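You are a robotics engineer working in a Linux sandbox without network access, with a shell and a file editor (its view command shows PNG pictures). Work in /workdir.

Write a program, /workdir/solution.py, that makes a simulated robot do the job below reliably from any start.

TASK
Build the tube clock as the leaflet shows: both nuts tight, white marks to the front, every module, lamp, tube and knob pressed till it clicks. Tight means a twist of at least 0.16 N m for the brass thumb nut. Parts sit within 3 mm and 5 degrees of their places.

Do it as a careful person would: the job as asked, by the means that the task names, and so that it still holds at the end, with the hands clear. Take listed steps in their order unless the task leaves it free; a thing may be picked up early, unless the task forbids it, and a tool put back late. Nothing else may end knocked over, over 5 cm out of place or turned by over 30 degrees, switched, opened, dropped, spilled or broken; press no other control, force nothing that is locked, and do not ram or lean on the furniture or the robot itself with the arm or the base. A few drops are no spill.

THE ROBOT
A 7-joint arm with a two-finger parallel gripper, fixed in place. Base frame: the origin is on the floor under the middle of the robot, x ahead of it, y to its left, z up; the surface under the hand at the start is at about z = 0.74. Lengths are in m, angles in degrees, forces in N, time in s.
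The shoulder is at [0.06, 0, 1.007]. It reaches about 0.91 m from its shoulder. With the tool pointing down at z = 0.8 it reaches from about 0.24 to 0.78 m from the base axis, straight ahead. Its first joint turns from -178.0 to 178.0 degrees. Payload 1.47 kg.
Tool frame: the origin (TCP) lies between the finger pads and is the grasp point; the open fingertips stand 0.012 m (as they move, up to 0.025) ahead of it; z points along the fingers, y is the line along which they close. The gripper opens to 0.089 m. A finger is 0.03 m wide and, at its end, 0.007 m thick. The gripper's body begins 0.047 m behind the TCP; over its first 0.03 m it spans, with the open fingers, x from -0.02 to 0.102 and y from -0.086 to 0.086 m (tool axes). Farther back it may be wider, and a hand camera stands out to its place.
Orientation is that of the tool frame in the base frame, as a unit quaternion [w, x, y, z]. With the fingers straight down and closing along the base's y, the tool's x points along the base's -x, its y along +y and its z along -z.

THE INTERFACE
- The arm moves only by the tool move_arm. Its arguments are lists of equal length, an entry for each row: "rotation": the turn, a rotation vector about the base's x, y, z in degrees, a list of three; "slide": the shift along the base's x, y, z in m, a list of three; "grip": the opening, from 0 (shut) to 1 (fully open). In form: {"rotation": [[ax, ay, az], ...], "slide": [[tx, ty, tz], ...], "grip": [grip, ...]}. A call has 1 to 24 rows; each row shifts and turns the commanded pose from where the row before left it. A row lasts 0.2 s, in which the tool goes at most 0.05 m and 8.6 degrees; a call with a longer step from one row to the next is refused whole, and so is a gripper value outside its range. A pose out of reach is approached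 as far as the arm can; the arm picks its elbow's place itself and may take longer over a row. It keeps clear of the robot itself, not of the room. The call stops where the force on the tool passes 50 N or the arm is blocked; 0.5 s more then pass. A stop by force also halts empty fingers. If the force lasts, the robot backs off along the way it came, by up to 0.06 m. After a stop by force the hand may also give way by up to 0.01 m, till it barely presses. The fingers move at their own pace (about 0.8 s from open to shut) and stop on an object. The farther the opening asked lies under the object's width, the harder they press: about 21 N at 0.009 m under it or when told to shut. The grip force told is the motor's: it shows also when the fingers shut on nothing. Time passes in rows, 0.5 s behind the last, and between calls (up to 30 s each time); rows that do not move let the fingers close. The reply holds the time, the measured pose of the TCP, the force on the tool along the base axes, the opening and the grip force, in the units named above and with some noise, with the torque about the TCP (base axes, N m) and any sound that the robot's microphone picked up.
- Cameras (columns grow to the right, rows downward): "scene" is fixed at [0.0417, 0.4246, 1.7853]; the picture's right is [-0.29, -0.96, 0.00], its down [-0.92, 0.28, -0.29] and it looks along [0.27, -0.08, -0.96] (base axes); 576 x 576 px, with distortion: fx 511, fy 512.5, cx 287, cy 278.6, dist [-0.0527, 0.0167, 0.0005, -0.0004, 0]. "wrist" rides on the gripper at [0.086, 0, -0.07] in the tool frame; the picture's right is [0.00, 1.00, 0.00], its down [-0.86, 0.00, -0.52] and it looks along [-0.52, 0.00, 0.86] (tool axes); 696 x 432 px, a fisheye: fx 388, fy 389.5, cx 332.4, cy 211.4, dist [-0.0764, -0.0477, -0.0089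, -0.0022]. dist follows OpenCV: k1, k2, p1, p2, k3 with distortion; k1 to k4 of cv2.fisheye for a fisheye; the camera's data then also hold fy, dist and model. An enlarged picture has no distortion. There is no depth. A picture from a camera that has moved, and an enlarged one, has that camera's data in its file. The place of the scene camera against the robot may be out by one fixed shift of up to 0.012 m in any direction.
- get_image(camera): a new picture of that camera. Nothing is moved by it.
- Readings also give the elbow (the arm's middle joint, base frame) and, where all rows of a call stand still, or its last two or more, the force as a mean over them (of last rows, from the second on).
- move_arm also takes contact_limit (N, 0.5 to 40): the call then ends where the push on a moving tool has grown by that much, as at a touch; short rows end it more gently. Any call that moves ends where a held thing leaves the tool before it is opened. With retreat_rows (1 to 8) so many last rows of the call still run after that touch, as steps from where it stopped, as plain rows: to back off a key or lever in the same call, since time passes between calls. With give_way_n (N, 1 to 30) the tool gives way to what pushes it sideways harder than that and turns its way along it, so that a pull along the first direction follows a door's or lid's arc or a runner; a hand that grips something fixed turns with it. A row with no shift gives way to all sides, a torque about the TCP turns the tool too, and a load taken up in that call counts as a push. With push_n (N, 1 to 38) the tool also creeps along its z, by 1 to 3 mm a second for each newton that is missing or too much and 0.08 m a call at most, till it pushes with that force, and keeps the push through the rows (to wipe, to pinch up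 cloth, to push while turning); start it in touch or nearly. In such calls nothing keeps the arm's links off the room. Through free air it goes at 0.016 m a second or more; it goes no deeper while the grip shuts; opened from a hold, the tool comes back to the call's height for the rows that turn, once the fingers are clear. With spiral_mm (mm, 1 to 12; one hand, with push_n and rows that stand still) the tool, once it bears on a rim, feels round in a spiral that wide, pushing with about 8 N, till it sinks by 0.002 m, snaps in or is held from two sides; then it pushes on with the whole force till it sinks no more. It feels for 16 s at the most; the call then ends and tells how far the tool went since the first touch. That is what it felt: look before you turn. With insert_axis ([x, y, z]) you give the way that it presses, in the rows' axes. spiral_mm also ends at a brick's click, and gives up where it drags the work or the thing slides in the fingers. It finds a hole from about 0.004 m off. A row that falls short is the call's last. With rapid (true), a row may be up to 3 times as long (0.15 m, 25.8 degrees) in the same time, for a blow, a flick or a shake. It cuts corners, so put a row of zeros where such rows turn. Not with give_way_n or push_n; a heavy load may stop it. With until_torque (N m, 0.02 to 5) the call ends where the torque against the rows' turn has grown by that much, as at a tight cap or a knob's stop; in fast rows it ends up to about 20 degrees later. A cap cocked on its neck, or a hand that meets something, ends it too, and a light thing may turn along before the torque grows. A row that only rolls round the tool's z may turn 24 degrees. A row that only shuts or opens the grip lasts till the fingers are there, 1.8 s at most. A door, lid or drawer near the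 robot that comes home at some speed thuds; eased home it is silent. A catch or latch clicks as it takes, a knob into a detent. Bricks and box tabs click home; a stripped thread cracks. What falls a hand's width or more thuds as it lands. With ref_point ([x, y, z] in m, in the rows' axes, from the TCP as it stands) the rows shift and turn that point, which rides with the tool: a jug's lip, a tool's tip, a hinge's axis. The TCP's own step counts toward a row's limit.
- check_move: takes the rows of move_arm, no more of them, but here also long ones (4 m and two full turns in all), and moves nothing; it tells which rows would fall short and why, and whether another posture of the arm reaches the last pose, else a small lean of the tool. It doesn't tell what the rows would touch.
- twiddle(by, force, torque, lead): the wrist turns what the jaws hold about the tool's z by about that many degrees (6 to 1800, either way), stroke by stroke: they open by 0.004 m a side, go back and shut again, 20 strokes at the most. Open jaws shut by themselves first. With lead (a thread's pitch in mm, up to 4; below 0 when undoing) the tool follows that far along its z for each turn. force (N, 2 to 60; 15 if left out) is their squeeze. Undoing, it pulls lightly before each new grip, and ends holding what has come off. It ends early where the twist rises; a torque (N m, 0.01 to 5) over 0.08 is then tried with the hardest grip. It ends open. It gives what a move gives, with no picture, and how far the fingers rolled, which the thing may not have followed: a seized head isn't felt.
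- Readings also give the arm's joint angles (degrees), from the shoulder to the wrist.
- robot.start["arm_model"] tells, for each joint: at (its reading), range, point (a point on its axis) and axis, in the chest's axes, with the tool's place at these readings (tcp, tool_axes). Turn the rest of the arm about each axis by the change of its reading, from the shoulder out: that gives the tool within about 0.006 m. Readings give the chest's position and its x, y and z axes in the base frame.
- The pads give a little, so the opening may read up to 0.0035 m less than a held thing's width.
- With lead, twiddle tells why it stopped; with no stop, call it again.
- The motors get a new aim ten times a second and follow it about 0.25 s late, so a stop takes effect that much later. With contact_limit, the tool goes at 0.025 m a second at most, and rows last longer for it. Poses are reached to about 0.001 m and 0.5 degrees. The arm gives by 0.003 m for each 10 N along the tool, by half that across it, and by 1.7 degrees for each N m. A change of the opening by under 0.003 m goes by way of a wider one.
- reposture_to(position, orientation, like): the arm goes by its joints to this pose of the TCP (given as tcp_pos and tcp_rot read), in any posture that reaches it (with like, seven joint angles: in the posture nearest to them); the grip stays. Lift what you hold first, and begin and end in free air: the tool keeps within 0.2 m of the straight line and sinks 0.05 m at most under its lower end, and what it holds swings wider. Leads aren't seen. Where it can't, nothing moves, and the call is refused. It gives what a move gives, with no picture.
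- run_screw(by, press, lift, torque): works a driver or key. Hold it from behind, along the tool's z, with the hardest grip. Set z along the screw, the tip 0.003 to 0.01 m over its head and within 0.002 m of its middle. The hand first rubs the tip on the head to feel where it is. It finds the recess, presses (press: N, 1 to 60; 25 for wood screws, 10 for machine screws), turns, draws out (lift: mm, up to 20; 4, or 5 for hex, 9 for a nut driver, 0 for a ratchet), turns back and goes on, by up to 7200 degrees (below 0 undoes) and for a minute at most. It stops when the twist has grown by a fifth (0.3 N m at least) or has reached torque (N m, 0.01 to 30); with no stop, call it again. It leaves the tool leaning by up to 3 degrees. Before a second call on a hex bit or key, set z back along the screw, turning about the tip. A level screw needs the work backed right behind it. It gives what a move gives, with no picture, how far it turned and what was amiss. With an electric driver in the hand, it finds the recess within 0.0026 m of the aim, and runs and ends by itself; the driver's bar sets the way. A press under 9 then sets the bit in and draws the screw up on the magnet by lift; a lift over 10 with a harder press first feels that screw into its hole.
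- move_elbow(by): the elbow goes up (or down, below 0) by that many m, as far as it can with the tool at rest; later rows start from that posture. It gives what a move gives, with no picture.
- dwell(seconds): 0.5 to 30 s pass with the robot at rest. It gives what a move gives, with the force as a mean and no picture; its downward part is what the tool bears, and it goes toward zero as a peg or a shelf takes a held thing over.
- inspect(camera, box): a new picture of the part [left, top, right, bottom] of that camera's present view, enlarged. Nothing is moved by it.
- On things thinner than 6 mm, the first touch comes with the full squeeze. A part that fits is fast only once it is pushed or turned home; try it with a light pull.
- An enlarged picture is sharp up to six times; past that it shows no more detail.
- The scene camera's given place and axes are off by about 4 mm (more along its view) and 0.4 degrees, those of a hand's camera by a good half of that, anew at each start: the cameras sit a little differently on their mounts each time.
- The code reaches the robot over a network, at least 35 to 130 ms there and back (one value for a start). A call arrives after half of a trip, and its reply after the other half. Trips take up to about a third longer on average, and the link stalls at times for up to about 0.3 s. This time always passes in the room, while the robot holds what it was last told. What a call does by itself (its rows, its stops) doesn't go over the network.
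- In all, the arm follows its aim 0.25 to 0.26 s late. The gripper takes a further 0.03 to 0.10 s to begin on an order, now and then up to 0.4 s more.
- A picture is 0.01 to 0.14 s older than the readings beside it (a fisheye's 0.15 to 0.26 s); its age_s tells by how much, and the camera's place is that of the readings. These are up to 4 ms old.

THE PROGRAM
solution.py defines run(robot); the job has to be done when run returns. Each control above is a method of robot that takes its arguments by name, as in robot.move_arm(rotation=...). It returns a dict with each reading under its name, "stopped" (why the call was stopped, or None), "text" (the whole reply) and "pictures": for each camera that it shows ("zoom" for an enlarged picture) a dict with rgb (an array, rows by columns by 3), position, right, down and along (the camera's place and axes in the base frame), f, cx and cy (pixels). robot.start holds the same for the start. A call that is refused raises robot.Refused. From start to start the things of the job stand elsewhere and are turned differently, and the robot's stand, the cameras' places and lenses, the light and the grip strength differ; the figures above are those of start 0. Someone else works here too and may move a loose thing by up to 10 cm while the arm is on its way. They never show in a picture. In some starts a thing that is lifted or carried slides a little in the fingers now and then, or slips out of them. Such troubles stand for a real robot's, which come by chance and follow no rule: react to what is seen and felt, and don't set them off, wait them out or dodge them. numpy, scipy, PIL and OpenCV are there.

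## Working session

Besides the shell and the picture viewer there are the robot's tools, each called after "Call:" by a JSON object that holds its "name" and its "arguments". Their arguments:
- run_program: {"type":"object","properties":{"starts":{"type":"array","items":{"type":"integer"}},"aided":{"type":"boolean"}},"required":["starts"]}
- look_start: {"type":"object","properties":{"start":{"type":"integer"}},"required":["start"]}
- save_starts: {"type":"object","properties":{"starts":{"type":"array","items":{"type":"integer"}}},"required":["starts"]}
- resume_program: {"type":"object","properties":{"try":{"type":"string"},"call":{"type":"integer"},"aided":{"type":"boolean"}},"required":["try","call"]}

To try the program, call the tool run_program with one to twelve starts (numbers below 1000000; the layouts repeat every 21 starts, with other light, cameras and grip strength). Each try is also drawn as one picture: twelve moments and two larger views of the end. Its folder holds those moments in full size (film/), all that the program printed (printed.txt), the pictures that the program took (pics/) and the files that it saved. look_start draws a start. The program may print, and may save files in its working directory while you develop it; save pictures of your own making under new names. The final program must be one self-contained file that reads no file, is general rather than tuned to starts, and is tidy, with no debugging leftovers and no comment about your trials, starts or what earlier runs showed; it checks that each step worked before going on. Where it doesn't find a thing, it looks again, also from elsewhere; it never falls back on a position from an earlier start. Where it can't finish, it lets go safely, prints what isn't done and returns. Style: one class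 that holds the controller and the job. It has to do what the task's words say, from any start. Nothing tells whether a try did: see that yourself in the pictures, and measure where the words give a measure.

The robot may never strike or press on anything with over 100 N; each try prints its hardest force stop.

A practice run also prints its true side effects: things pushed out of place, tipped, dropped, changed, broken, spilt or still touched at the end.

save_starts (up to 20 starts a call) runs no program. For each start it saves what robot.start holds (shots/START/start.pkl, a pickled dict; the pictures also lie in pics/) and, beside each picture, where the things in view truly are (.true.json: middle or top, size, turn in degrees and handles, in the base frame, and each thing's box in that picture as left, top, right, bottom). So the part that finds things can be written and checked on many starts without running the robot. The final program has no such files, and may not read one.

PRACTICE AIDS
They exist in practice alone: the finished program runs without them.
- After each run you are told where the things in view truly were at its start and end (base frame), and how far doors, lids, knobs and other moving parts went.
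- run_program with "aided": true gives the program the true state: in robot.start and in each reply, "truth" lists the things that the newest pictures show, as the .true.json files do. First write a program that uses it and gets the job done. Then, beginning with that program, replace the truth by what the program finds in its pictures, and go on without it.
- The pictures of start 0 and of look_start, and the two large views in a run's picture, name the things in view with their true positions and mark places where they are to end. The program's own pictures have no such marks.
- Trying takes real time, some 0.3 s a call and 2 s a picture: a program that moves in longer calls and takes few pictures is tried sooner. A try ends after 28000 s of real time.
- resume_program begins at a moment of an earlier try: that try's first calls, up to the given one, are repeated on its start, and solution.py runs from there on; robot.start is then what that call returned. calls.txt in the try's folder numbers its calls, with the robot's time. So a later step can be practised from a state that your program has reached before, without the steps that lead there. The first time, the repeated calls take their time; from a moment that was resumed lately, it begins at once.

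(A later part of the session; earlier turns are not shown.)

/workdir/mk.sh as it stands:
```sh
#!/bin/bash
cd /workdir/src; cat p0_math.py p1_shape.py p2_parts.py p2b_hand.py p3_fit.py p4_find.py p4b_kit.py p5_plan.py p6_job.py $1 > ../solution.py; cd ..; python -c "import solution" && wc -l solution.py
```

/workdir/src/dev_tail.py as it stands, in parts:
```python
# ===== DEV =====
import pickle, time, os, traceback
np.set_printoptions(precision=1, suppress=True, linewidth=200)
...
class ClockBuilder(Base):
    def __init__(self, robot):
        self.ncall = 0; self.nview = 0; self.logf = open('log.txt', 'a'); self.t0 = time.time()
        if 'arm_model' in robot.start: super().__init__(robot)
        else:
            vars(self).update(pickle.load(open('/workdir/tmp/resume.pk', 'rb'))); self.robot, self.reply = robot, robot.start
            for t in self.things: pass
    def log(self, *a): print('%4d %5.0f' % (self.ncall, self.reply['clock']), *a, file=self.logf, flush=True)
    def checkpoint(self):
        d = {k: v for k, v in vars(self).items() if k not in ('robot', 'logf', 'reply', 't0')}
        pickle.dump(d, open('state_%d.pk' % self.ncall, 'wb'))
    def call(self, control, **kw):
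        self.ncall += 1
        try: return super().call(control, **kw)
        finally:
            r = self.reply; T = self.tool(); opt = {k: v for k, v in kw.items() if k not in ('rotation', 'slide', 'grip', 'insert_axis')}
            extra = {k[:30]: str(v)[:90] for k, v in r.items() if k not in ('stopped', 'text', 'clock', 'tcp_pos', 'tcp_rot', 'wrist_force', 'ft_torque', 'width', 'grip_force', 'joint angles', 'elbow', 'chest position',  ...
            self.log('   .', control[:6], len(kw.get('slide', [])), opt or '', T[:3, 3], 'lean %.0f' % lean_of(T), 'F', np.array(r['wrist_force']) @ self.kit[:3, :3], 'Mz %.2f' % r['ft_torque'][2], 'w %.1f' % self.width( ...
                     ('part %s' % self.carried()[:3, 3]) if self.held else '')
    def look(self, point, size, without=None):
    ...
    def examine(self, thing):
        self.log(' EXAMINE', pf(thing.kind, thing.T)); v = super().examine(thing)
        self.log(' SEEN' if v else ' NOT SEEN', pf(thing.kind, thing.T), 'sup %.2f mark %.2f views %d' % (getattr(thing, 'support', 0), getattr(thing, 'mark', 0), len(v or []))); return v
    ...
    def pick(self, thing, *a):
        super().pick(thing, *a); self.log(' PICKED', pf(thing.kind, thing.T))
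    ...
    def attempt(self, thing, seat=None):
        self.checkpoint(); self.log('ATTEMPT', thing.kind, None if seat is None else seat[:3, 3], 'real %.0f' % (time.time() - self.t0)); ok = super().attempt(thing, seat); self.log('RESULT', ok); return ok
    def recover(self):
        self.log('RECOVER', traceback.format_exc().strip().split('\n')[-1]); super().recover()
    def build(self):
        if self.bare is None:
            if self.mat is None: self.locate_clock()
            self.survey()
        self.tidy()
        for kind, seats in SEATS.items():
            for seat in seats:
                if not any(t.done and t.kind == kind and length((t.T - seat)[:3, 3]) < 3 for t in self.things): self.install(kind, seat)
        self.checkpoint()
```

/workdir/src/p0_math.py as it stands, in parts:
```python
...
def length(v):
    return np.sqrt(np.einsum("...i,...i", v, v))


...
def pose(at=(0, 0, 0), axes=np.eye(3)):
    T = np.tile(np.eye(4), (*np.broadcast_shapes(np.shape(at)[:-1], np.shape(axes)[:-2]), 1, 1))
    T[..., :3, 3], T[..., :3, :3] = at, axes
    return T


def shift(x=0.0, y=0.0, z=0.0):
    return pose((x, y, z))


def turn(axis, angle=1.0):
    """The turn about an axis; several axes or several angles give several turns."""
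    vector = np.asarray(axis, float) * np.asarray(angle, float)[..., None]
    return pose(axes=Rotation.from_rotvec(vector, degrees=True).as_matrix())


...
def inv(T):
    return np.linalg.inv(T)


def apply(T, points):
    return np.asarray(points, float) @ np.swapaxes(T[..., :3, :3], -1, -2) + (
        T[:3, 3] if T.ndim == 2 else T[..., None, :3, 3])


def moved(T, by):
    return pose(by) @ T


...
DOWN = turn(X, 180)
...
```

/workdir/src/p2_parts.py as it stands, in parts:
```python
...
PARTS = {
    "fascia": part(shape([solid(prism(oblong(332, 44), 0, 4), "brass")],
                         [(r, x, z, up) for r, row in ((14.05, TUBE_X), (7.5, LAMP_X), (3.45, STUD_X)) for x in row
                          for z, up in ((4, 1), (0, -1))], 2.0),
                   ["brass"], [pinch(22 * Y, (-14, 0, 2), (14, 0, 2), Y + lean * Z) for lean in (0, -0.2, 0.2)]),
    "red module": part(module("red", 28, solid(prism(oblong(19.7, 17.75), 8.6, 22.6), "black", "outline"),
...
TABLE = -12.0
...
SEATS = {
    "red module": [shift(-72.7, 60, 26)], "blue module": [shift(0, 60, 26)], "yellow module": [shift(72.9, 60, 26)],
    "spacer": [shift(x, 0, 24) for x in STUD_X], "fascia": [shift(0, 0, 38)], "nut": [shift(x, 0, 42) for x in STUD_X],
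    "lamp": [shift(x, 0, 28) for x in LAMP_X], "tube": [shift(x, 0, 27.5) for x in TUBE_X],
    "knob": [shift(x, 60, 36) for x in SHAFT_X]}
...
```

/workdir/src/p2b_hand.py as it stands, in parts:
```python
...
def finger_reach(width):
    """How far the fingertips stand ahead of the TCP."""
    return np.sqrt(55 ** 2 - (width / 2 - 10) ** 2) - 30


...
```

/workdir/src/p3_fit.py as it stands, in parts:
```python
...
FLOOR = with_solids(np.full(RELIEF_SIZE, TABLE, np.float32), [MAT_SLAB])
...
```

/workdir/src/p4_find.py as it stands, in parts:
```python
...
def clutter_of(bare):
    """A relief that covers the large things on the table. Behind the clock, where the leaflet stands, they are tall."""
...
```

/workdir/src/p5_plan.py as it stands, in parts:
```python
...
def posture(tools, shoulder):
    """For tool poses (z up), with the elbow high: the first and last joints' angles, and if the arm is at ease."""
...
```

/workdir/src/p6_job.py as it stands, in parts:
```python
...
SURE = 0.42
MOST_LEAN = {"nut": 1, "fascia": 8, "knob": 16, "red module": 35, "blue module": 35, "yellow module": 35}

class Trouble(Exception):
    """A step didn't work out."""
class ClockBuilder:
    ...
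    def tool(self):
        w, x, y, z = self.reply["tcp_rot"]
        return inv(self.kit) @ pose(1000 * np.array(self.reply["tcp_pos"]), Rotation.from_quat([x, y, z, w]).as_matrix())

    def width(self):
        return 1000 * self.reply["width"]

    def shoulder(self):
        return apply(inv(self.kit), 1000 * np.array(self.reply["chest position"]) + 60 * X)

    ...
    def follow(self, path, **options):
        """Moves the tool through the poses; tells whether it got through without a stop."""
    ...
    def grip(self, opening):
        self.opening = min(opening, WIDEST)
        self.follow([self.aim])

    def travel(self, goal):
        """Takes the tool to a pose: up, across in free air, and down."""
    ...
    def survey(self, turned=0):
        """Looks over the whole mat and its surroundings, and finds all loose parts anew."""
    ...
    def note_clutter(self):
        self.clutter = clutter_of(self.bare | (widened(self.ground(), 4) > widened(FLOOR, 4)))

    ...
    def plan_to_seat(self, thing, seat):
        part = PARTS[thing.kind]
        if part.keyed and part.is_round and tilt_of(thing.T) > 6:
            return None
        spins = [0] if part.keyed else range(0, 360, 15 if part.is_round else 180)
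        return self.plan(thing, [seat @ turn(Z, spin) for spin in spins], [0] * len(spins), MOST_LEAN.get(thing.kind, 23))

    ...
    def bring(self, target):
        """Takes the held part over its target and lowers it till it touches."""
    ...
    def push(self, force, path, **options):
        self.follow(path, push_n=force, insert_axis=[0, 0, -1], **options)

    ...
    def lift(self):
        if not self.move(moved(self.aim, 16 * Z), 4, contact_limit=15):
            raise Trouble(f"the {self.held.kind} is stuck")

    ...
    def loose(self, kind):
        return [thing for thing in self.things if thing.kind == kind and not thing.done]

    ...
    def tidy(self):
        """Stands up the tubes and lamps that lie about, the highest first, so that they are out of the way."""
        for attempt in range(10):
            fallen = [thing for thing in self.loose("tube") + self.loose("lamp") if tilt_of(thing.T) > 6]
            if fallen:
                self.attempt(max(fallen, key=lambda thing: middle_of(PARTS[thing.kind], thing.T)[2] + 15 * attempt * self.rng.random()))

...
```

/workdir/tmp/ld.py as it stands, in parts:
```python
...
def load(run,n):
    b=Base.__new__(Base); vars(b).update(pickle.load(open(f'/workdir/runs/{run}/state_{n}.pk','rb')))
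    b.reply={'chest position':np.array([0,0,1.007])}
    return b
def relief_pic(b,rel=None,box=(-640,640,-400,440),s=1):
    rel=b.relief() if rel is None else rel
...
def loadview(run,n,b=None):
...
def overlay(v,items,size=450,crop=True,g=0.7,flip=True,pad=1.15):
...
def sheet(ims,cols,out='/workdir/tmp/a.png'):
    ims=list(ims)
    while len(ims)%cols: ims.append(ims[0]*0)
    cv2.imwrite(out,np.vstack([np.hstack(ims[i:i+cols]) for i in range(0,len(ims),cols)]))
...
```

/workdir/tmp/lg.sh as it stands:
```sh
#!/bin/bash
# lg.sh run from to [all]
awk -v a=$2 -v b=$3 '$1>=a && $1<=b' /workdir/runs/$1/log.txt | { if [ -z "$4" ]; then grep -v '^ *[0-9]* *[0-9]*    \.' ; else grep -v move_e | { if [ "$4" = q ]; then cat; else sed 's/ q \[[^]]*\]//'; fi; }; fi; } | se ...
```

```bash
cd /workdir; grep KIT runs/014*/log.txt; tmp/lg.sh 014_start0 159 165 q;tmp/lg.sh 014_start0 208 213 q; tmp/lg.sh 014_start0 228 272 q | grep -v "look\|SEEN\|EXAM\|PLAN" | cut -c1-260
```

```text
runs/014_start0/log.txt:  13    33 KIT [323.3 422.3 753.2] -45.11 eye [-0.7 -1.2  4.1] [-0.1 -0.5  0.2] mat [32.  41.5 41.7]
runs/014_start12/log.txt:  13    33 KIT [394.1 351.5 751.8] -45.05 eye [-2.2 -0.4  6.8] [0.2 2.4 0. ] mat [23.2 29.7 29.6]
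runs/014_start4/log.txt:  16    38 KIT [323.1 493.1 752.6] -44.99 eye [1.  2.5 1.5] [ 0.5 -0.7  2.8] mat [51.2 62.4 59.9]
runs/014_start9/log.txt:  13    33 KIT [393.6 422.  751.9] -45.00 eye [-0.2  0.7 -0.3] [ 1.2 -0.6  0. ] mat [32.8 34.2 31.1]
 159 357 . move_a 1 [-155.8 5. 80.8] lean 0 F [0.6 0.3 0. ] Mz 0.02 w 14.1 q [ 60 27 16 105 -9 49 5] part [-152.8 -0.1 52.7]
 160 358 . move_a 8 {cl3} [-155.7 5.3 74.4] lean 0 F [-0.1 -0.2 -0.1] Mz 0.00 w 14.1 q [ 60 27 15 106 -9 48 5] TOUCH4 part [-152.7 0.2 46.3]
 161 361 . move_a 9 {'push_n': 5} [-155.7 5.1 54.7] lean 0 F [-0.2 0.5 0.3] Mz 0.00 w 14.1 q [ 60 29 15 106 -10 46 6] part [-152.7 0.1 26.6]
 162 378 . move_a 3 {'push_n': 8, 'spiral_mm': 3} [-156.5 5.2 48.2] lean 1 F [0.7 3.5 3.1] Mz 0.00 w 13.4 q [ 60 30 15 106 -12 45 6] {'the tool went since the first ': '[-0.0007, 0.0004, -0.0039]'} part [-153.2 0.4 20.1]
 163 380 . move_a 1 [-156.6 5.1 48.3] lean 1 F [-0.8 -0.1 0.5] Mz 0.02 w 26.9 q [ 60 30 15 106 -12 45 6] 
 164 381 . move_a 5 [-157.2 2.1 72.8] lean 0 F [-0.2 0.4 0.4] Mz 0.00 w 26.9 q [ 60 27 16 106 -10 48 5] 
 165 381 look [-152. 0. 31.] 44 TRUE brass spacer [-152.7 -0.8 29.8] tilt 0
 165 381 RESULT True
 165 381 ATTEMPT spacer [152. 0. 24.] real 556
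 165 381 EXAMINE spacer [-206.9 -40.4 7. ] tilt 0 yaw -5
 208 471 . move_a 1 [-0.8 -0.3 75.5] lean 1 F [-0.1 -0.1 -0.2] Mz 0.02 w 43.9 q [ 85 18 -28 121 13 43 -86] part [-0.7 -0.2 53.7]
 209 472 . move_a 5 {cl3} [-2. -1.1 70.3] lean 1 F [-0.2 -0.9 0.7] Mz -0.04 w 43.9 q [ 84 18 -27 121 13 42 -86] TOUCH4 part [-1.8 -0.9 48.5]
 210 475 . move_a 9 {'push_n': 5} [-1. -1.3 69.7] lean 0 F [ 1.1 -1.6 3.8] Mz -0.02 w 43.9 q [ 84 18 -27 122 13 42 -86] part [-0.7 -1.2 47.9]
 211 479 . move_a 3 {'push_n': 8, 'spiral_mm': 3} [-0.6 -0.9 60. ] lean 1 F [-0.1 0.2 0.3] Mz -0.15 w 43.9 q [ 83 20 -26 122 14 41 -88] stopped in row 3: it sank and bears again, or is held from two sides; the c {'the tool went si
 212 480 . move_a 1 [-0.6 -1. 59.8] lean 1 F [-0.5 0.2 0.1] Mz 0.01 w 56.6 q [ 83 20 -26 122 14 41 -88] 
 213 482 . move_a 5 [-1.8 0.9 87.8] lean 1 F [0.7 0.6 0.8] Mz 0.03 w 56.6 q [ 83 17 -26 120 12 45 -86] 
 228 513 . move_a 1 [-152.4 -1.6 83.3] lean 0 F [-0.4 0.6 -0.6] Mz 0.01 w 23.5 q [ 89 25 -17 107 9 49 -136] part [-151.9 -0.6 54.7]
 229 514 . move_a 4 {cl3} [-152.7 -1. 75.8] lean 0 F [-0. 1.1 1.9] Mz 0.00 w 23.5 q [ 89 26 -16 108 10 48 -136] TOUCH4 part [-152.2 0.1 47.2]
 230 517 . move_a 11 {'push_n': 3} [-151.6 -0.2 75.1] lean 0 F [3.5 0.2 5.5] Mz 0.05 w 23.5 q [113 34 -46 106 30 53 70] part [-152.7 -0.8 46.6]
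 231 518 . move_a 6 {cl4} [-151.7 -0.2 75.1] lean 0 F [ 2.6 1.2 -0.5] Mz -0.01 w 23.5 q [114 34 -46 106 30 53 71] TOUCH5 part [-152.7 -0.8 46.5]
 232 519 . move_a 1 [-151.7 -0.3 75.1] lean 0 F [ 3.7 1.1 -0.7] Mz 0.02 w 23.5 q [113 34 -46 106 30 53 70] part [-152.8 -0.9 46.6]
 233 578 . twiddl 0 {'by': 1080, 'force': 20, 'torque': 0.25, 'lead': 1.0} [-152.4 -0.2 72.9] lean 1 F [ 0.1 -0.6 0.4] Mz 0.00 w 35.4 q [105 31 -35 106 23 51 176] {'fingers rolled': '1000.0', 'strokes': '6'} 
 234 638 . twiddl 0 {'by': 1080, 'force': 20, 'torque': 0.25, 'lead': 1.0} [-152.1 0.4 71.3] lean 1 F [-0.1 -0.4 -0.1] Mz -0.01 w 35.4 q [104 30 -34 107 23 50 175] {'fingers rolled': '900.0', 'strokes': '6'} 
 235 707 . twiddl 0 {'by': 1080, 'force': 20, 'torque': 0.25, 'lead': 1.0} [-151.2 -0.5 71.2] lean 2 F [-0.6 0.6 0.2] Mz 0.05 w 36.1 q [ 48 28 27 108 -14 47 -53] {'fingers rolled': '518.0', 'strokes': '8'} 
 236 768 . twiddl 0 {'by': 1080, 'force': 20, 'torque': 0.25, 'lead': 1.0} [-151.4 -0.4 70.5] lean 2 F [-0.5 -0.4 0.6] Mz 0.02 w 36.1 q [ 95 28 -25 107 18 49 176] {'fingers rolled': '970.0', 'strokes': '6'} 
 237 848 . twiddl 0 {'by': 1080, 'force': 20, 'torque': 0.25, 'lead': 1.0} [-151.3 -1.1 70.4] lean 2 F [-0.1 -0.5 -0.7] Mz 0.00 w 36.7 q [ 69 25 4 109 0 46 111] {'fingers rolled': '884.0', 'strokes': '8'} 
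 238 906 . twiddl 0 {'by': 1080, 'force': 20, 'torque': 0.25, 'lead': 1.0} [-151.7 -1.4 68.4] lean 2 F [ 0.4 -0.3 1.1] Mz 0.01 w 35.4 q [ 35 33 43 108 -27 50 -77] the twist at the wrist rose to the torque asked for {'fingers rolle
 239 907 . move_a 1 [-151.7 -1.5 68.4] lean 2 F [ 1.3 -0.8 0.1] Mz -0.01 w 23.4 q [ 35 33 43 108 -27 50 -77] 
 240 908 . move_a 12 {'until_torque': 0.2} [-151.9 -1.5 68.4] lean 2 F [-0.4 -0.6 1.5] Mz -0.02 w 23.8 q [ 35 33 43 107 -27 50 -76] stopped in row 3: the torque grew by the amount asked; the commanded pose i part [-151.7 -1.1 39.8
 241 910 . move_a 1 [-151.9 -1.5 68.4] lean 2 F [-0.3 0.3 0.2] Mz -0.01 w 37.6 q [ 35 33 43 107 -27 50 -76] 
 242 911 . move_a 5 [-151.7 -1.8 96.3] lean 2 F [-0.3 -0. -0.4] Mz 0.02 w 37.6 q [ 34 30 45 107 -24 53 -78] 
 243 911 RESULT True
 243 911 ATTEMPT nut [152. 0. 42.] real 1458
 245 919 . move_a 24 [137.4 -88.2 123.7] lean 5 F [-0.6 0.7 0.4] Mz -0.02 w 88.7 q [ 46 -9 -5 144 3 40 45] 
 246 923 . move_a 17 [ 321. -141.8 143.2] lean 9 F [-0. 0.7 -1. ] Mz -0.04 w 88.7 q [ 20 -11 -9 143 8 43 123] 
 248 929 . move_a 22 [ 310.8 -107.2 56.5] lean 0 F [-0.2 -0.4 0.1] Mz -0.01 w 37.3 q [ 24 7 -6 138 1 35 6] 
 250 930 . move_a 1 [ 308.9 -108. 47. ] lean 0 F [0.5 0.2 0.1] Mz -0.01 w 37.3 q [ 24 8 -6 138 1 34 6] 
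 251 932 . move_a 4 {cl4} [ 309.9 -106.1 28. ] lean 0 F [-0.3 -0.6 -0.1] Mz 0.00 w 37.3 q [ 28 12 -10 138 4 31 4] 
 252 933 . move_a 1 [ 309.9 -106.1 28.2] lean 0 F [ 0.4 -0.1 -0.5] Mz -0.03 w 24.1 q [ 28 12 -10 138 4 31 4] 
 252 933 PICKED nut [ 310. -106.3 8. ] tilt 0 yaw -79
 253 934 . move_a 5 {cl15} [ 309.5 -107.5 43.8] lean 0 F [-0.7 -0. 0.2] Mz -0.01 w 24.1 q [ 28 9 -10 138 3 33 5] part [ 309.5 -107.6 15.6]
 254 940 . move_a 24 [152.5 -0. 85.3] lean 0 F [ 0.6 0.5 -0.7] Mz -0.02 w 24.1 q [ 30 13 10 123 -3 44 -128] part [152.5 0.1 57.1]
 255 941 . move_a 2 [152.5 -0. 85.6] lean 0 F [-0.4 0.5 -0.1] Mz 0.01 w 24.1 q [ 31 13 10 123 -3 44 -128] part [152.5 0.1 57.4]
 256 941 HOLD nut [152.5 0.1 65.4] tilt 0 yaw 80 sup [34.8 76.5 76.6] [-0.7 -0.5 0.2] [-1.3 -0. 1.7] => nut [153.1 0.5 65.9] tilt 0 yaw 80
 257 942 . move_a 1 [151.6 -1.3 81. ] lean 0 F [-0.8 1.6 -0.8] Mz -0.06 w 24.1 q [ 31 14 10 124 -4 43 -127] part [152.2 -0.8 53.3]
 258 943 . move_a 4 {cl3} [151.5 -1.2 76. ] lean 0 F [ 0.1 0.5 -0.6] Mz -0.01 w 23.5 q [ 34 14 7 124 -2 42 -128] TOUCH3 part [152.2 -0.8 48.3]
 259 946 . move_a 11 {'push_n': 3} [153.1 -0.7 75.2] lean 0 F [ 2.6 -1.5 3.1] Mz 0.04 w 23.5 q [ 56 15 -17 124 6 42 86] part [152.4 -0.6 47.5]
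 260 948 . move_a 6 {cl4} [153. -0.7 75.2] lean 0 F [ 3. 3.1 -0.4] Mz 0.00 w 23.5 q [ 56 15 -17 124 6 42 86] TOUCH5 part [152.4 -0.7 47.5]
 261 948 . move_a 1 [153. -0.7 75.2] lean 0 F [3. 0.1 1.2] Mz 0.02 w 23.5 q [ 56 15 -17 124 6 42 86] part [152.4 -0.7 47.5]
 262 1008 . twiddl 0 {'by': 1080, 'force': 20, 'torque': 0.25, 'lead': 1.0} [152.1 -1. 72.6] lean 1 F [ 0.2 -0.8 0.9] Mz -0.01 w 35.5 q [ 84 21 -45 123 21 45 175] {'fingers rolled': '1000.0', 'strokes': '7'} 
 263 1084 . twiddl 0 {'by': 1080, 'force': 20, 'torque': 0.25, 'lead': 1.0} [153.1 -0.2 71.7] lean 1 F [ 1. -0.8 -0.5] Mz 0.00 w 36.2 q [ 55 16 -15 123 6 43 54] the twist at the wrist rose to the torque asked for {'fingers rolled'
 264 1085 . move_a 1 [153.1 -0.2 71.8] lean 1 F [-0.4 -0.4 0.2] Mz 0.02 w 23.8 q [ 55 16 -15 123 6 43 54] 
 265 1089 . move_a 12 {'until_torque': 0.2} [152.5 -0.5 71.7] lean 1 F [2.3 2.7 0. ] Mz 0.01 w 23.2 q [ 57 16 -17 123 7 42 71] part [151.6 -0.9 44.1]
 265 1089 RECOVER <run_path>.Trouble: the nut isn't tight
 266 1090 . move_a 6 {cl15} [151. -1.9 98.5] lean 1 F [-3.1 0.3 -6.5] Mz -0.05 w 23.2 q [ 57 12 -18 122 6 47 73] 
 267 1092 . move_a 11 [ 68.2 -32.9 111.9] lean 0 F [-0.7 -0.1 0.4] Mz 0.02 w 0.0 q [ 63 5 -13 129 2 46 85] stopped in row 6: the held thing left the tool; the commanded pose is now t 
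 268 1095 . move_a 9 [-65.1 -98.7 127.6] lean 1 F [-0.9 -0.8 0.8] Mz 0.02 w 0.0 q [ 71 -1 -2 134 1 48 105] 
 269 1099 . move_a 20 {cl3} [-66.4 -98.6 29.7] lean 1 F [-0.6 -0.2 0. ] Mz 0.01 w 0.0 q [ 70 11 -1 138 2 31 104] 
 270 1100 . move_a 1 [-65.8 -97.6 29.4] lean 1 F [ 0. 0. -0.3] Mz -0.03 w 8.3 q [ 70 11 -1 138 2 31 104] 
 271 1102 . move_a 6 [-67.3 -97.8 90.7] lean 1 F [-0.8 0.3 0. ] Mz 0.01 w 8.3 q [ 70 3 0 136 2 42 105] 
 272 1109 . move_a 24 [ -93.9 -171.4 211.6] lean 4 F [0.1 0.7 1. ] Mz 0.02 w 88.8 q [ 90 -20 -9 138 -7 60 -50] 
```

```bash
cd /workdir; tmp/lg.sh 014_start9 40 145 | grep -v "EXAMINE\|ADD [tlnkfby]" | grep -A14 "ATTEMPT spacer" | tail -22; echo; tmp/lg.sh 014_start4 40 100 | grep -v "EXAMINE\|ADD [lnkfby]"| head -50
```

```text
 125 278 look [-299.5 -184.3 -5.2] 74 TRUE brass spacer [-299.5 -183.6 -4.9] tilt 90
 128 289 look [-299.8 -184.3 -5.2] 74 TRUE brass spacer [-299.5 -183.6 -4.9] tilt 90
 128 289 SEEN spacer [-299.6 -184.3 -5.2] tilt 90 yaw -2 sup 0.80 mark 0.00 views 2
 128 289 PLAN 0.4s none
 128 289 PLAN 0.7s none
 128 289 RECOVER <run_path>.Trouble: the spacer can't be taken as it lies
 130 293 RESULT False
 130 293 ATTEMPT spacer [152. 0. 24.] real 410
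 133 303 look [-299.6 -184.3 -5.2] 74 TRUE brass spacer [-299.5 -183.6 -4.9] tilt 90
 136 313 look [-299.6 -184.1 -5.2] 74 TRUE brass spacer [-299.5 -183.6 -4.9] tilt 90
 136 313 SEEN spacer [-299.6 -184.2 -5.2] tilt 90 yaw 178 sup 0.80 mark 0.00 views 2
 136 313 PLAN 0.4s none
 136 313 PLAN 0.6s none
 136 313 RECOVER <run_path>.Trouble: the spacer can't be taken as it lies
 138 317 RESULT False
 138 317 ATTEMPT spacer [152. 0. 24.] real 431
 141 327 look [-299.6 -184.2 -5.2] 74 TRUE brass spacer [-299.5 -183.6 -4.9] tilt 90
 144 337 look [-299.8 -184.1 -5.2] 74 TRUE brass spacer [-299.5 -183.6 -4.9] tilt 90
 144 337 SEEN spacer [-299.7 -184.1 -5.2] tilt 90 yaw -2 sup 0.79 mark 0.00 views 2
 144 337 PLAN 0.4s none
 144 337 PLAN 0.7s none
 144 337 RECOVER <run_path>.Trouble: the spacer can't be taken as it lies

 41 89 look [130. 131. 0.] 300
 43 93 look [130. -75. 0.] 300
 45 96 look [-130. -75. 0.] 300
 48 101 look [-130. 131. 0.] 300
 50 106 look [-385. 131. 0.] 300
 53 112 look [-385. -75. 0.] 300
 53 112 ADD red module [-255. 108.1 16.4] tilt 0 yaw -0 sup 0.65 mark 0.00
 53 112 ADD tube [-379.8 17.8 41. ] tilt 0 yaw -2 sup 0.66 mark 0.00
 53 112 ADD tube [-314.9 17.9 41.1] tilt 0 yaw 35 sup 0.62 mark 0.48
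 53 112 ADD tube [250.1 18. 41. ] tilt 0 yaw 1 sup 0.57 mark 0.11
 53 112 ADD tube [315.1 18.1 41. ] tilt 0 yaw -0 sup 0.54 mark 0.24
 53 112 ADD tube [380.1 18.1 41. ] tilt 0 yaw -0 sup 0.68 mark 0.39
 53 112 ADD tube [-197.2 27. 23.8] tilt 63 yaw -37 sup 0.56 mark 0.77
 53 112 ADD spacer [-47.9 136.1 7. ] tilt 0 yaw -23 sup 0.82 mark 0.00
 53 112 ADD spacer [-117.8 119.1 7. ] tilt 0 yaw -82 sup 0.77 mark 0.00
 53 112 ATTEMPT tube None real 199
 55 144 look [-197.2 27. 23.8] 135 TRUE digit tube [-196.6 26.8 23.4] tilt 65
 58 156 look [-198. 26.5 23.2] 135 TRUE digit tube [-196.6 26.8 23.4] tilt 65
 58 156 SEEN tube [-197.5 26.3 24.2] tilt 64 yaw -39 sup 0.54 mark 0.31 views 2
 58 156 PLAN 2.0s cost 2.75 w 25 gap 6.5 tip [ 9.3 5. 28.1] lean 26 -> 38 cam 11 -> 150 to tube [-250. 18. 40.9] tilt 0 yaw 122
 62 172 look [-197.5 26.3 24.2] 105 TRUE digit tube [-196.6 26.8 23.4] tilt 65
 65 176 PICKED tube [-197.5 26.4 23.9] tilt 64 yaw -40
 69 185 look [-249.5 17.6 59.5] 115 TRUE digit tube [-250.3 18.3 59.4] tilt 1
 69 185 HOLD tube [-249.5 17.6 59.5] tilt 0 yaw 122 sup [53. 79.7 46.6] [ 0.1 0.3 -0.9] [-5.6 3.2 -2.8] => tube [-249.8 17.8 59.5] tilt 1 yaw 122
 73 191 RESULT False
 73 191 ATTEMPT red module [-72.7 60. 26. ] real 266
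 76 198 look [-255. 108.1 16.4] 74 TRUE red power module [-255.3 108.1 15.4] tilt 0
 76 198 SEEN red module [-255.2 107.7 16.4] tilt 0 yaw -0 sup 0.75 mark 0.00 views 1
 76 198 PLAN 2.3s cost 4.40 w 28 gap 6.5 tip [8.1 0. 7.7] lean 30 -> 30 cam -0 -> 0 to red module [-72.7 60. 37.4] tilt 0 yaw 0
 78 204 look [-255.2 107.7 16.4] 74 TRUE red power module [-255.3 108.1 15.4] tilt 0
 81 208 PICKED red module [-255.2 107.7 16.4] tilt 0 yaw 0
 84 213 look [-71.5 59.6 54.6] 84 TRUE red power module [-71.4 60. 54.4] tilt 3
 84 213 HOLD red module [-71.5 59.6 54.6] tilt 0 yaw 0 sup [51.4 53. 40.7] [-0.1 0. -0.5] [-1.5 0.1 13.4] => red module [-71.5 59.6 54.6] tilt 0 yaw 0
 91 232 look [-72.7 60. 37.4] 74 TRUE red power module [-72.1 60.7 38.4] tilt 4
 91 232 RESULT True
 91 232 ATTEMPT blue module [ 0. 60. 26.] real 345
 93 236 look [-344.9 107.8 13.8] 74 TRUE blue timer module [-344.4 108.1 13.4] tilt 0
 93 236 SEEN blue module [-345. 107.7 13.8] tilt 0 yaw 90 sup 0.91 mark 0.00 views 1
 93 236 PLAN 2.0s none
 93 236 PLAN 0.1s none
 93 236 RECOVER <run_path>.Trouble: the blue module can't be taken as it lies
 95 241 RESULT False
 95 241 ATTEMPT blue module [ 0. 60. 26.] real 354
 97 243 look [-345. 107.7 13.8] 74 TRUE blue timer module [-344.4 108.1 13.4] tilt 0
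 97 243 SEEN blue module [-345. 107.5 13.8] tilt 0 yaw 90 sup 0.91 mark 0.00 views 1
 97 243 PLAN 0.1s none
 97 243 PLAN 0.1s none
 97 243 RECOVER <run_path>.Trouble: the blue module can't be taken as it lies
 99 246 RESULT False
 99 246 ATTEMPT blue module [ 0. 60. 26.] real 360
```

```bash
cd /workdir; tmp/lg.sh 014_start4 77 91 q | cut -c1-250; cd tmp; cat > q.py <<'EOF'
from ld import *
V=[loadview('014_start4',n) for n in (78,84,91)]
b=load('014_start4',91)
print(V[2].truth and [t for t in V[2].truth if 'red' in t['name']])
sheet([overlay(V[0],[],500,False),overlay(V[1],[(PARTS['red module'],V[1].held[1])],500,False),overlay(V[2],[(PARTS['red module'],SEATS['red module'][0])],500,False)],3)
EOF
python q.py
```

```text
 77 204 . move_a 11 [-234.8 107. 62.6] lean 30 F [-0.2 -0.6 0.2] Mz 0.00 w 41.3 q [ 78 63 -18 53 50 61 93] 
 78 204 look [-255.2 107.7 16.4] 74 TRUE red power module [-255.3 108.1 15.4] tilt 0
 79 206 . move_a 1 [-234.5 106.7 52.3] lean 30 F [-0.4 -0.2 0. ] Mz -0.01 w 41.3 q [ 78 64 -17 53 50 60 93] 
 80 207 . move_a 4 {cl4} [-235.4 107.3 34.3] lean 30 F [-0.5 -0.2 0.5] Mz 0.03 w 41.3 q [ 78 66 -17 52 50 58 92] 
 81 208 . move_a 1 [-234.8 107.7 34.3] lean 30 F [ 0.8 -0.1 0.4] Mz -0.02 w 28.1 q [ 78 66 -17 52 50 58 92] 
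 81 208 PICKED red module [-255.2 107.7 16.4] tilt 0 yaw 0
 82 210 . move_a 5 {cl15} [-234.7 107.7 50.3] lean 30 F [-1.2 0.8 -0.1] Mz 0.02 w 28.1 q [ 79 64 -20 52 52 61 92] part [-255.2 107.9 21. ]
 83 213 . move_a 11 [-51.1 59.7 72.5] lean 30 F [-0. -0.7 0. ] Mz 0.01 w 28.1 q [ 74 40 -23 91 54 59 69] part [-71.5 59.6 43.2]
 84 213 look [-71.5 59.6 54.6] 84 TRUE red power module [-71.4 60. 54.4] tilt 3
 84 213 HOLD red module [-71.5 59.6 54.6] tilt 0 yaw 0 sup [51.4 53. 40.7] [-0.1 0. -0.5] [-1.5 0.1 13.4] => red module [-71.5 59.6 54.6] tilt 0 yaw 0
 85 214 . move_a 1 [-52.3 59.6 68.1] lean 30 F [-0.5 -0.2 -0.4] Mz 0.01 w 28.1 q [ 74 40 -22 91 54 58 69] part [-72.8 59.4 38.8]
 86 216 . move_a 4 {cl3} [-52.4 59.9 60.5] lean 30 F [0.1 1.2 0.1] Mz -0.02 w 28.1 q [ 74 41 -22 91 54 58 68] TOUCH4 part [-72.9 59.8 31.2]
 87 218 . move_a 9 {'push_n': 14} [-51.3 60.3 54.5] lean 30 F [ 2.8 -8.1 13.7] Mz 0.13 w 28.1 q [ 73 42 -21 91 55 57 68] part [-72. 60. 25.4]
 88 230 . move_a 3 {'push_n': 14, 'spiral_mm': 3} [-52.7 59.1 54.9] lean 28 F [0.1 0.5 0.7] Mz 0.02 w 28.1 q [ 74 39 -21 94 54 52 69] stopped in row 3: it sank and bears again, or is held from two sides; the c {'the tool went sinc
 89 231 . move_a 1 [-52.6 59.1 54.7] lean 28 F [-0.3 0. -0.4] Mz -0.01 w 40.8 q [ 74 40 -21 94 54 52 69] 
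 90 232 . move_a 5 [-52.8 58.2 82.2] lean 28 F [ 0.8 -0.8 -1.1] Mz 0.02 w 40.8 q [ 75 36 -22 95 52 54 71] 
 91 232 look [-72.7 60. 37.4] 74 TRUE red power module [-72.1 60.7 38.4] tilt 4
 91 232 RESULT True
 91 232 ATTEMPT blue module [ 0. 60. 26.] real 345
 91 232 EXAMINE blue module [-344.9 107.8 13.8] tilt 0 yaw 90
[{'name': 'red power module', 'centre': [0.315, 0.587, 0.791], 'size': [0.044, 0.028, 0.023], 'yaw': -46.0, 'tilt': 4, 'foot_top_z': [0.778, 0.804]}]
```

View /workdir/tmp/a.png

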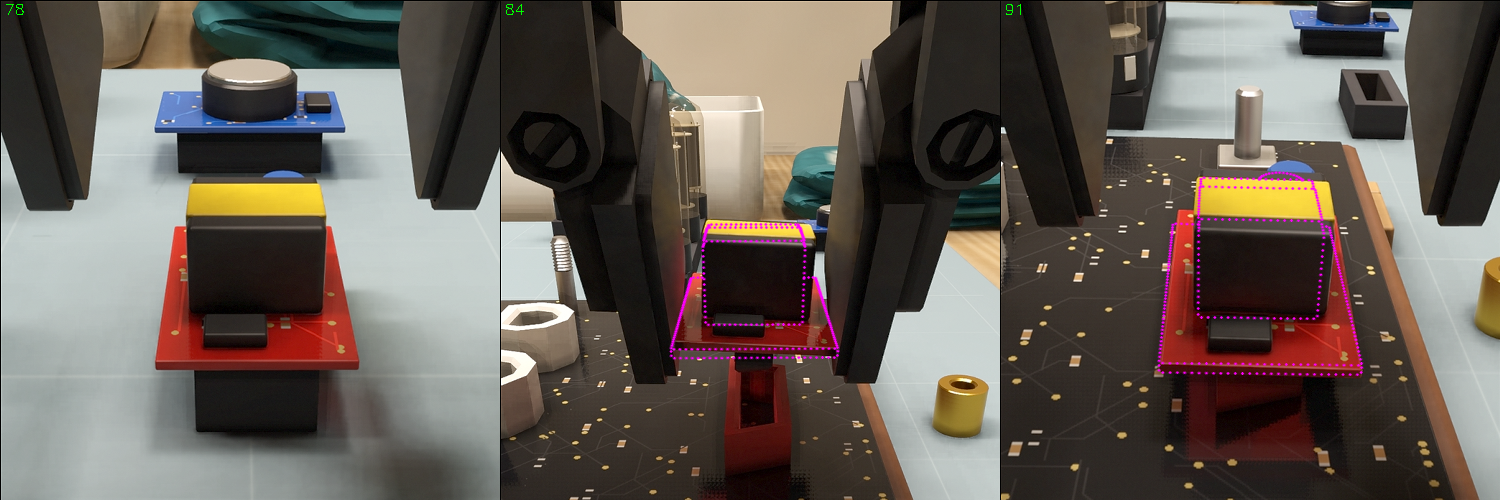

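```bash
cd /workdir && df -h . | tail -1 && du -sh runs && python - <<'EOF'
s=open('src/dev_tail.py').read()
s=s.replace("""            vars(self).update(pickle.load(open('/workdir/tmp/resume.pk', 'rb'))); self.robot, self.reply = robot, robot.start
            for t in self.things: pass
""","""            states = [pickle.load(open(f, 'rb')) for f in glob.glob('/workdir/tmp/resume*.pk')]
            vars(self).update(min(states, key=lambda s: length((s['kit'] @ s['aim'])[:3, 3] - 1000 * np.array(robot.start['tcp_pos'])))); self.robot, self.reply = robot, robot.start
            self.clutter = np.maximum(clutter_of(FLOOR > TABLE), 50)
            if self.bare is not None:
                if self.bare.ndim == 1: self.bare = np.unpackbits(self.bare)[:FLOOR.size].reshape(FLOOR.shape) > 0
                self.note_clutter()
        self.troubles = 0
""")
s=s.replace("import pickle, time, os, traceback","import pickle, time, os, traceback, glob\nMAX_TROUBLES = 5\nSTOP_AFTER = None")
s=s.replace("""('robot', 'logf', 'reply', 't0')}
""","""('robot', 'logf', 'reply', 't0', 'clutter')}
        if d['bare'] is not None: d['bare'] = np.packbits(d['bare'])
""")
s=s.replace("""ok = super().attempt(thing, seat); self.log('RESULT', ok); return ok""","""ok = super().attempt(thing, seat); self.log('RESULT', ok)
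        if self.troubles >= MAX_TROUBLES: raise Trouble('dev: too many troubles')
        return ok""")
s=s.replace("""self.log('RECOVER', traceback.format_exc().strip().split('\\n')[-1]); super().recover()""","""self.troubles += 1; self.log('RECOVER', traceback.format_exc().strip().split('\\n')[-1].split('Trouble')[-1]); super().recover()""")
s=s.replace("""            self.survey()
        self.tidy()""","""            self.survey()
        if STOP_AFTER == 'survey': return self.checkpoint()
        self.tidy()""")
open('src/dev_tail.py','w').write(s)
s=open('tmp/ld.py').read()
s=s.replace("""    return b
def relief_pic""","""    if b.bare is not None:
        if b.bare.ndim==1: b.bare=np.unpackbits(b.bare)[:FLOOR.size].reshape(FLOOR.shape)>0
        b.note_clutter()
    return b
def relief_pic""")
open('tmp/ld.py','w').write(s)
EOF
cat > src/dev_exp.py <<'EOF'
Logged = ClockBuilder
class ClockBuilder(Logged):
    def tr(self, name, p):
        self.look(p, 60)
        ts = [t for t in self.truth if name in t['name']]
        if ts:
            t = min(ts, key=lambda t: length(apply(inv(self.kit), 1000 * np.array(t['centre'])) - p)); self.log('TR', t['centre'], t['yaw'], t['tilt'], t['foot_top_z'])
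    def build(self):
        if sum(t.done for t in self.things) == 0: self.modules()
        else: self.nuts()
    def modules(self):
        for kind, yaws, w in (('red module', (0, 90), 18), ('blue module', (90, 50, 0), 22.7), ('yellow module', (0,), 16)):
            th = self.loose(kind)[0]; self.examine(th)
            for yaw in yaws:
                G = pose(th.T[:3, 3] + (0, 0, 10.2 + finger_reach(w))) @ turn(Z, yaw) @ DOWN
                self.opening = w + 16; self.travel(moved(G, 30 * Z)); self.move(G, 5, contact_limit=4); self.grip(0)
                self.move(moved(G, 3 * Z), 2, rest=2, contact_limit=10); self.tr(kind.split()[0], th.T[:3, 3] + 12 * Z)
                self.move(moved(G, 0.5 * Z), 2, contact_limit=4); self.grip(w + 16); self.move(moved(G, 30 * Z))
    def nuts(self):
        th = min(self.loose('nut'), key=lambda t: t.T[0, 3]); views = self.examine(th); seat = SEATS['nut'][0]
        move = self.plan_to_seat(th, seat); self.pick(th, views, move); self.lift()
        seat = move.target; seat = seat @ turn(Z, posture(seat @ self.held.grasp, self.shoulder()).last + 130)
        self.bring(seat); self.push(3, self.aim @ turn(Z, np.arange(1, 12) * 20.0)); p = np.array([-152, 0, 55.])
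        self.held = None; self.tr('nut', p)
        for k in range(3):
            self.grip(34); self.follow([*(self.aim @ turn(Z, np.arange(1, 11) * -22.0))]); self.tr('nut', p)
            self.grip(0); self.follow([*(self.aim @ shift(z=0) @ pose(np.outer(np.arange(1, 11) * 0.061, Z)) @ turn(Z, np.arange(1, 11) * 22.0))], until_torque=0.15); self.tr('nut', p)
        for k in range(6):
            self.call('twiddle', by=300, force=20, torque=0.25, lead=1.0); self.aim, self.opening = self.tool(), self.width(); self.log(self.reply['text'][-400:].replace('\n', ' | ') if k == 0 else ''); self.tr('nut', p)
            if self.reply['stopped']: break
        self.move(moved(self.aim, 40 * Z))
EOF
./mk.sh "dev_tail.py dev_exp.py"; rm -f tmp/resume*.pk; cp runs/014_start12/state_51.pk tmp/resume1.pk; cp runs/014_start0/state_214.pk tmp/resume2.pk
nohup sh -c 'while true; do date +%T; top -b -n 2 -d 5 | awk "/^top/{n++} n==2" | head -14 | tail -12 | cut -c1-90; sleep 55; done' > tmp/top.log 2>&1 &
echo started
```

```text
/dev/vda        252G  3.0G   79G   4% /
1.5G	runs
1676 solution.py
started
```

Call:
{"name": "resume_program", "arguments": {"try": "014_start12", "call": 51, "aided": true}}

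```text
start 12: the program crashed; ended at 101 s after 0 calls; force stops 0; side effects: none; picture: runs/015_start12/film.png
truly, at the start (base frame, m): brass spacer middle [0.076, 0.515, 0.759], turned 102.0 degrees; gold fascia middle [0.316, 0.274, 0.768], turned -45.0 degrees; brass thumb nut middle [0.495, 0.099, 0.76], turned -45.0 degrees; brass thumb nut middle [0.537, 0.057, 0.76], turned -45.0 degrees; digit tube middle [0.23, 0.541, 0.793], turned -45.0 degrees; digit tube middle [0.184, 0.587, 0.793], turned -10.0 degrees; digit tube middle [0.138, 0.633, 0.793], turned -95.0 degrees; digit tube middle [0.583, 0.187, 0.793], turned -25.0 degrees; digit tube middle [0.629, 0.142, 0.793], turned -115.0 degrees; digit tube middle [0.675, 0.096, 0.793], turned -45.0 degrees; colon lamp middle [0.088, 0.576, 0.787], turned -45.0 degrees; colon lamp middle [0.619, 0.046, 0.787], turned -45.0 degrees; red power module middle [0.29, 0.608, 0.768], turned -45.0 degrees; blue timer module middle [0.226, 0.672, 0.766], turned 45.0 degrees; yellow receiver module middle [0.65, 0.248, 0.767], turned -45.0 degrees; cream setting knob middle [0.7, 0.198, 0.761], turned -45.0 degrees
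truly, at the end (base frame, m): brass spacer middle [0.123, 0.673, 0.759], turned 56.0 degrees; brass spacer middle [0.076, 0.515, 0.759], turned 102.0 degrees; gold fascia middle [0.316, 0.274, 0.768], turned -45.0 degrees; brass thumb nut middle [0.495, 0.099, 0.76], turned -45.0 degrees; brass thumb nut middle [0.537, 0.057, 0.76], turned -45.0 degrees; digit tube middle [0.23, 0.541, 0.793], turned -45.0 degrees; digit tube middle [0.184, 0.587, 0.793], turned -10.0 degrees; digit tube middle [0.138, 0.633, 0.793], turned -95.0 degrees; digit tube middle [0.583, 0.187, 0.793], turned -25.0 degrees; digit tube middle [0.629, 0.142, 0.793], turned -115.0 degrees; digit tube middle [0.675, 0.096, 0.793], turned -45.0 degrees; colon lamp middle [0.088, 0.576, 0.787], turned -45.0 degrees; colon lamp middle [0.619, 0.046, 0.787], turned -45.0 degrees; red power module middle [0.29, 0.608, 0.768], turned -45.0 degrees; blue timer module middle [0.226, 0.672, 0.766], turned 45.0 degrees; yellow receiver module middle [0.65, 0.248, 0.767], turned -45.0 degrees
Traceback (most recent call last):
  File "solution.py", line 1566, in run
    ClockBuilder(robot).run()
    ~~~~~~~~~~~~^^^^^^^
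  File "solution.py", line 1579, in __init__
    if 'arm_model' in robot.start: super().__init__(robot)
                                   ~~~~~~~~~~~~~~~~^^^^^^^
  File "solution.py", line 1084, in __init__
    self.wrist = robot.start["pictures"]["wrist"]
                 ~~~~~~~~~~~~~~~~~~~~~~~^^^^^^^^^
KeyError: 'wrist'
```

Call:
{"name": "resume_program", "arguments": {"try": "014_start0", "call": 214, "aided": true}}

```text
start 0: the program crashed; ended at 482 s after 0 calls; force stops 0; side effects: none; picture: runs/016_start0/film.png
truly, at the start (base frame, m): brass spacer middle [0.148, 0.54, 0.759], turned 58.0 degrees; brass spacer middle [0.292, 0.62, 0.759], turned -37.0 degrees; gold fascia middle [0.245, 0.344, 0.768], turned -45.0 degrees; brass thumb nut middle [0.424, 0.17, 0.76], turned -45.0 degrees; brass thumb nut middle [0.467, 0.127, 0.76], turned -45.0 degrees; digit tube middle [0.159, 0.612, 0.793], turned -45.0 degrees; digit tube middle [0.075, 0.61, 0.765], turned 135.0 degrees; digit tube middle [0.067, 0.704, 0.793], turned -95.0 degrees; digit tube middle [0.513, 0.258, 0.793], turned -25.0 degrees; digit tube middle [0.559, 0.212, 0.793], turned -115.0 degrees; digit tube middle [0.605, 0.166, 0.793], turned -45.0 degrees; colon lamp middle [0.018, 0.647, 0.787], turned -45.0 degrees; colon lamp middle [0.548, 0.117, 0.787], turned -45.0 degrees; red power module middle [0.219, 0.679, 0.768], turned -45.0 degrees; blue timer module middle [0.155, 0.742, 0.766], turned 45.0 degrees; yellow receiver module middle [0.581, 0.293, 0.762], turned 163.0 degrees
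truly, at the end (base frame, m): brass spacer middle [0.43, 0.315, 0.783], turned -97.0 degrees; brass spacer middle [0.215, 0.53, 0.783], turned -4.0 degrees; gold fascia middle [0.322, 0.423, 0.792], turned -45.0 degrees; brass thumb nut middle [0.424, 0.17, 0.76], turned -45.0 degrees; brass thumb nut middle [0.467, 0.127, 0.76], turned -45.0 degrees; digit tube middle [0.159, 0.612, 0.793], turned -45.0 degrees; digit tube middle [0.113, 0.659, 0.793], turned -74.0 degrees; digit tube middle [0.067, 0.704, 0.793], turned -95.0 degrees; digit tube middle [0.513, 0.258, 0.793], turned -25.0 degrees; digit tube middle [0.559, 0.212, 0.793], turned -115.0 degrees; digit tube middle [0.605, 0.166, 0.793], turned -45.0 degrees; colon lamp middle [0.018, 0.647, 0.787], turned -45.0 degrees; colon lamp middle [0.548, 0.117, 0.787], turned -45.0 degrees; red power module middle [0.315, 0.516, 0.79], turned -45.0 degrees; blue timer module middle [0.365, 0.465, 0.787], turned -45.0 degrees; yellow receiver module middle [0.417, 0.414, 0.788], turned -45.0 degrees
Traceback (most recent call last):
  File "solution.py", line 1566, in run
    ClockBuilder(robot).run()
    ~~~~~~~~~~~~^^^^^^^
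  File "solution.py", line 1579, in __init__
    if 'arm_model' in robot.start: super().__init__(robot)
                                   ~~~~~~~~~~~~~~~~^^^^^^^
  File "solution.py", line 1084, in __init__
    self.wrist = robot.start["pictures"]["wrist"]
                 ~~~~~~~~~~~~~~~~~~~~~~~^^^^^^^^^
KeyError: 'wrist'
```

```bash
cd /workdir && sed -i "s/if 'arm_model' in robot.start: super/if robot.start['clock'] < 1: super/" src/dev_tail.py && ./mk.sh "dev_tail.py dev_exp.py"; tail -26 tmp/top.log
```

```text
1676 solution.py
22:28:21
%Cpu(s):  0.3 us,  0.4 sy,  0.0 ni, 98.8 id,  0.0 wa,  0.0 hi,  0.1 si,  0.4 st 
MiB Mem :   3984.8 total,   3640.8 free,    400.8 used,    134.6 buff/cache     
MiB Swap:      0.0 total,      0.0 free,      0.0 used.   3584.0 avail Mem 

  PID USER      PR  NI    VIRT    RES    SHR S  %CPU  %MEM     TIME+ COMMAND
  439 root      20   0   20960  15260   5552 S   0.6   0.4   1:56.05 python3.13
    1 root      10 -10   65860  13388  10148 S   0.2   0.3   0:56.55 process_a+
 3575 root      20   0       0      0      0 I   0.2   0.0   0:23.64 kdamond.0
    2 root      20   0       0      0      0 S   0.0   0.0   0:00.01 kthreadd
    3 root      20   0       0      0      0 S   0.0   0.0   0:00.00 pool_work+
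    4 root       0 -20       0      0      0 I   0.0   0.0   0:00.00 kworker/R+
    5 root       0 -20       0      0      0 I   0.0   0.0   0:00.00 kworker/R+
22:29:21
%Cpu(s):  1.9 us,  0.6 sy,  0.0 ni, 94.9 id,  0.4 wa,  0.0 hi,  0.2 si,  2.0 st 
MiB Mem :   3984.8 total,   3700.4 free,    329.0 used,    159.1 buff/cache     
MiB Swap:      0.0 total,      0.0 free,      0.0 used.   3655.8 avail Mem 

  PID USER      PR  NI    VIRT    RES    SHR S  %CPU  %MEM     TIME+ COMMAND
  439 root      20   0   20960  15260   5552 S   1.0   0.4   1:56.53 python3.13
    1 root      10 -10   66964  14120  10148 S   0.6   0.3   0:56.72 process_a+
 3575 root      20   0       0      0      0 I   0.2   0.0   0:23.83 kdamond.0
 3865 root      20   0       0      0      0 R   0.2   0.0   0:00.67 kworker/1+
 4288 agent     20   0   19024  15228   8740 S   0.2   0.4   0:00.05 python3.13
    2 root      20   0       0      0      0 S   0.0   0.0   0:00.01 kthreadd
    3 root      20   0       0      0      0 S   0.0   0.0   0:00.00 pool_work+
```

Call:
{"name": "resume_program", "arguments": {"try": "014_start12", "call": 51, "aided": true}}

```text
start 12: the program ran to its end; ended at 189 s after 57 calls; force stops 0; side effects: none; picture: runs/017_start12/film.png
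truly, at the start (base frame, m): brass spacer middle [0.076, 0.515, 0.759], turned 102.0 degrees; gold fascia middle [0.316, 0.274, 0.768], turned -45.0 degrees; brass thumb nut middle [0.495, 0.099, 0.76], turned -45.0 degrees; brass thumb nut middle [0.537, 0.057, 0.76], turned -45.0 degrees; digit tube middle [0.23, 0.541, 0.793], turned -45.0 degrees; digit tube middle [0.184, 0.587, 0.793], turned -10.0 degrees; digit tube middle [0.138, 0.633, 0.793], turned -95.0 degrees; digit tube middle [0.583, 0.187, 0.793], turned -25.0 degrees; digit tube middle [0.629, 0.142, 0.793], turned -115.0 degrees; digit tube middle [0.675, 0.096, 0.793], turned -45.0 degrees; colon lamp middle [0.088, 0.576, 0.787], turned -45.0 degrees; colon lamp middle [0.619, 0.046, 0.787], turned -45.0 degrees; red power module middle [0.29, 0.608, 0.768], turned -45.0 degrees; blue timer module middle [0.226, 0.672, 0.766], turned 45.0 degrees; yellow receiver module middle [0.65, 0.248, 0.767], turned -45.0 degrees; cream setting knob middle [0.7, 0.198, 0.761], turned -45.0 degrees
truly, at the end (base frame, m): brass spacer middle [0.123, 0.673, 0.759], turned 56.0 degrees; brass spacer middle [0.076, 0.516, 0.759], turned 102.0 degrees; gold fascia middle [0.316, 0.274, 0.768], turned -45.0 degrees; brass thumb nut middle [0.495, 0.099, 0.76], turned -45.0 degrees; brass thumb nut middle [0.537, 0.057, 0.76], turned -45.0 degrees; digit tube middle [0.23, 0.541, 0.793], turned -45.0 degrees; digit tube middle [0.184, 0.587, 0.793], turned -10.0 degrees; digit tube middle [0.138, 0.633, 0.793], turned -95.0 degrees; digit tube middle [0.583, 0.188, 0.793], turned -25.0 degrees; digit tube middle [0.629, 0.142, 0.793], turned -115.0 degrees; digit tube middle [0.675, 0.096, 0.793],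 turned -45.0 degrees; colon lamp middle [0.088, 0.576, 0.787], turned -45.0 degrees; colon lamp middle [0.619, 0.046, 0.787], turned -45.0 degrees; red power module middle [0.29, 0.608, 0.768], turned -45.0 degrees; blue timer module middle [0.226, 0.672, 0.766], turned 45.0 degrees; yellow receiver module middle [0.651, 0.248, 0.767], turned -45.0 degrees
Not done: red module, blue module, yellow module, spacer, fascia, nut, lamp, tube, knob.
```

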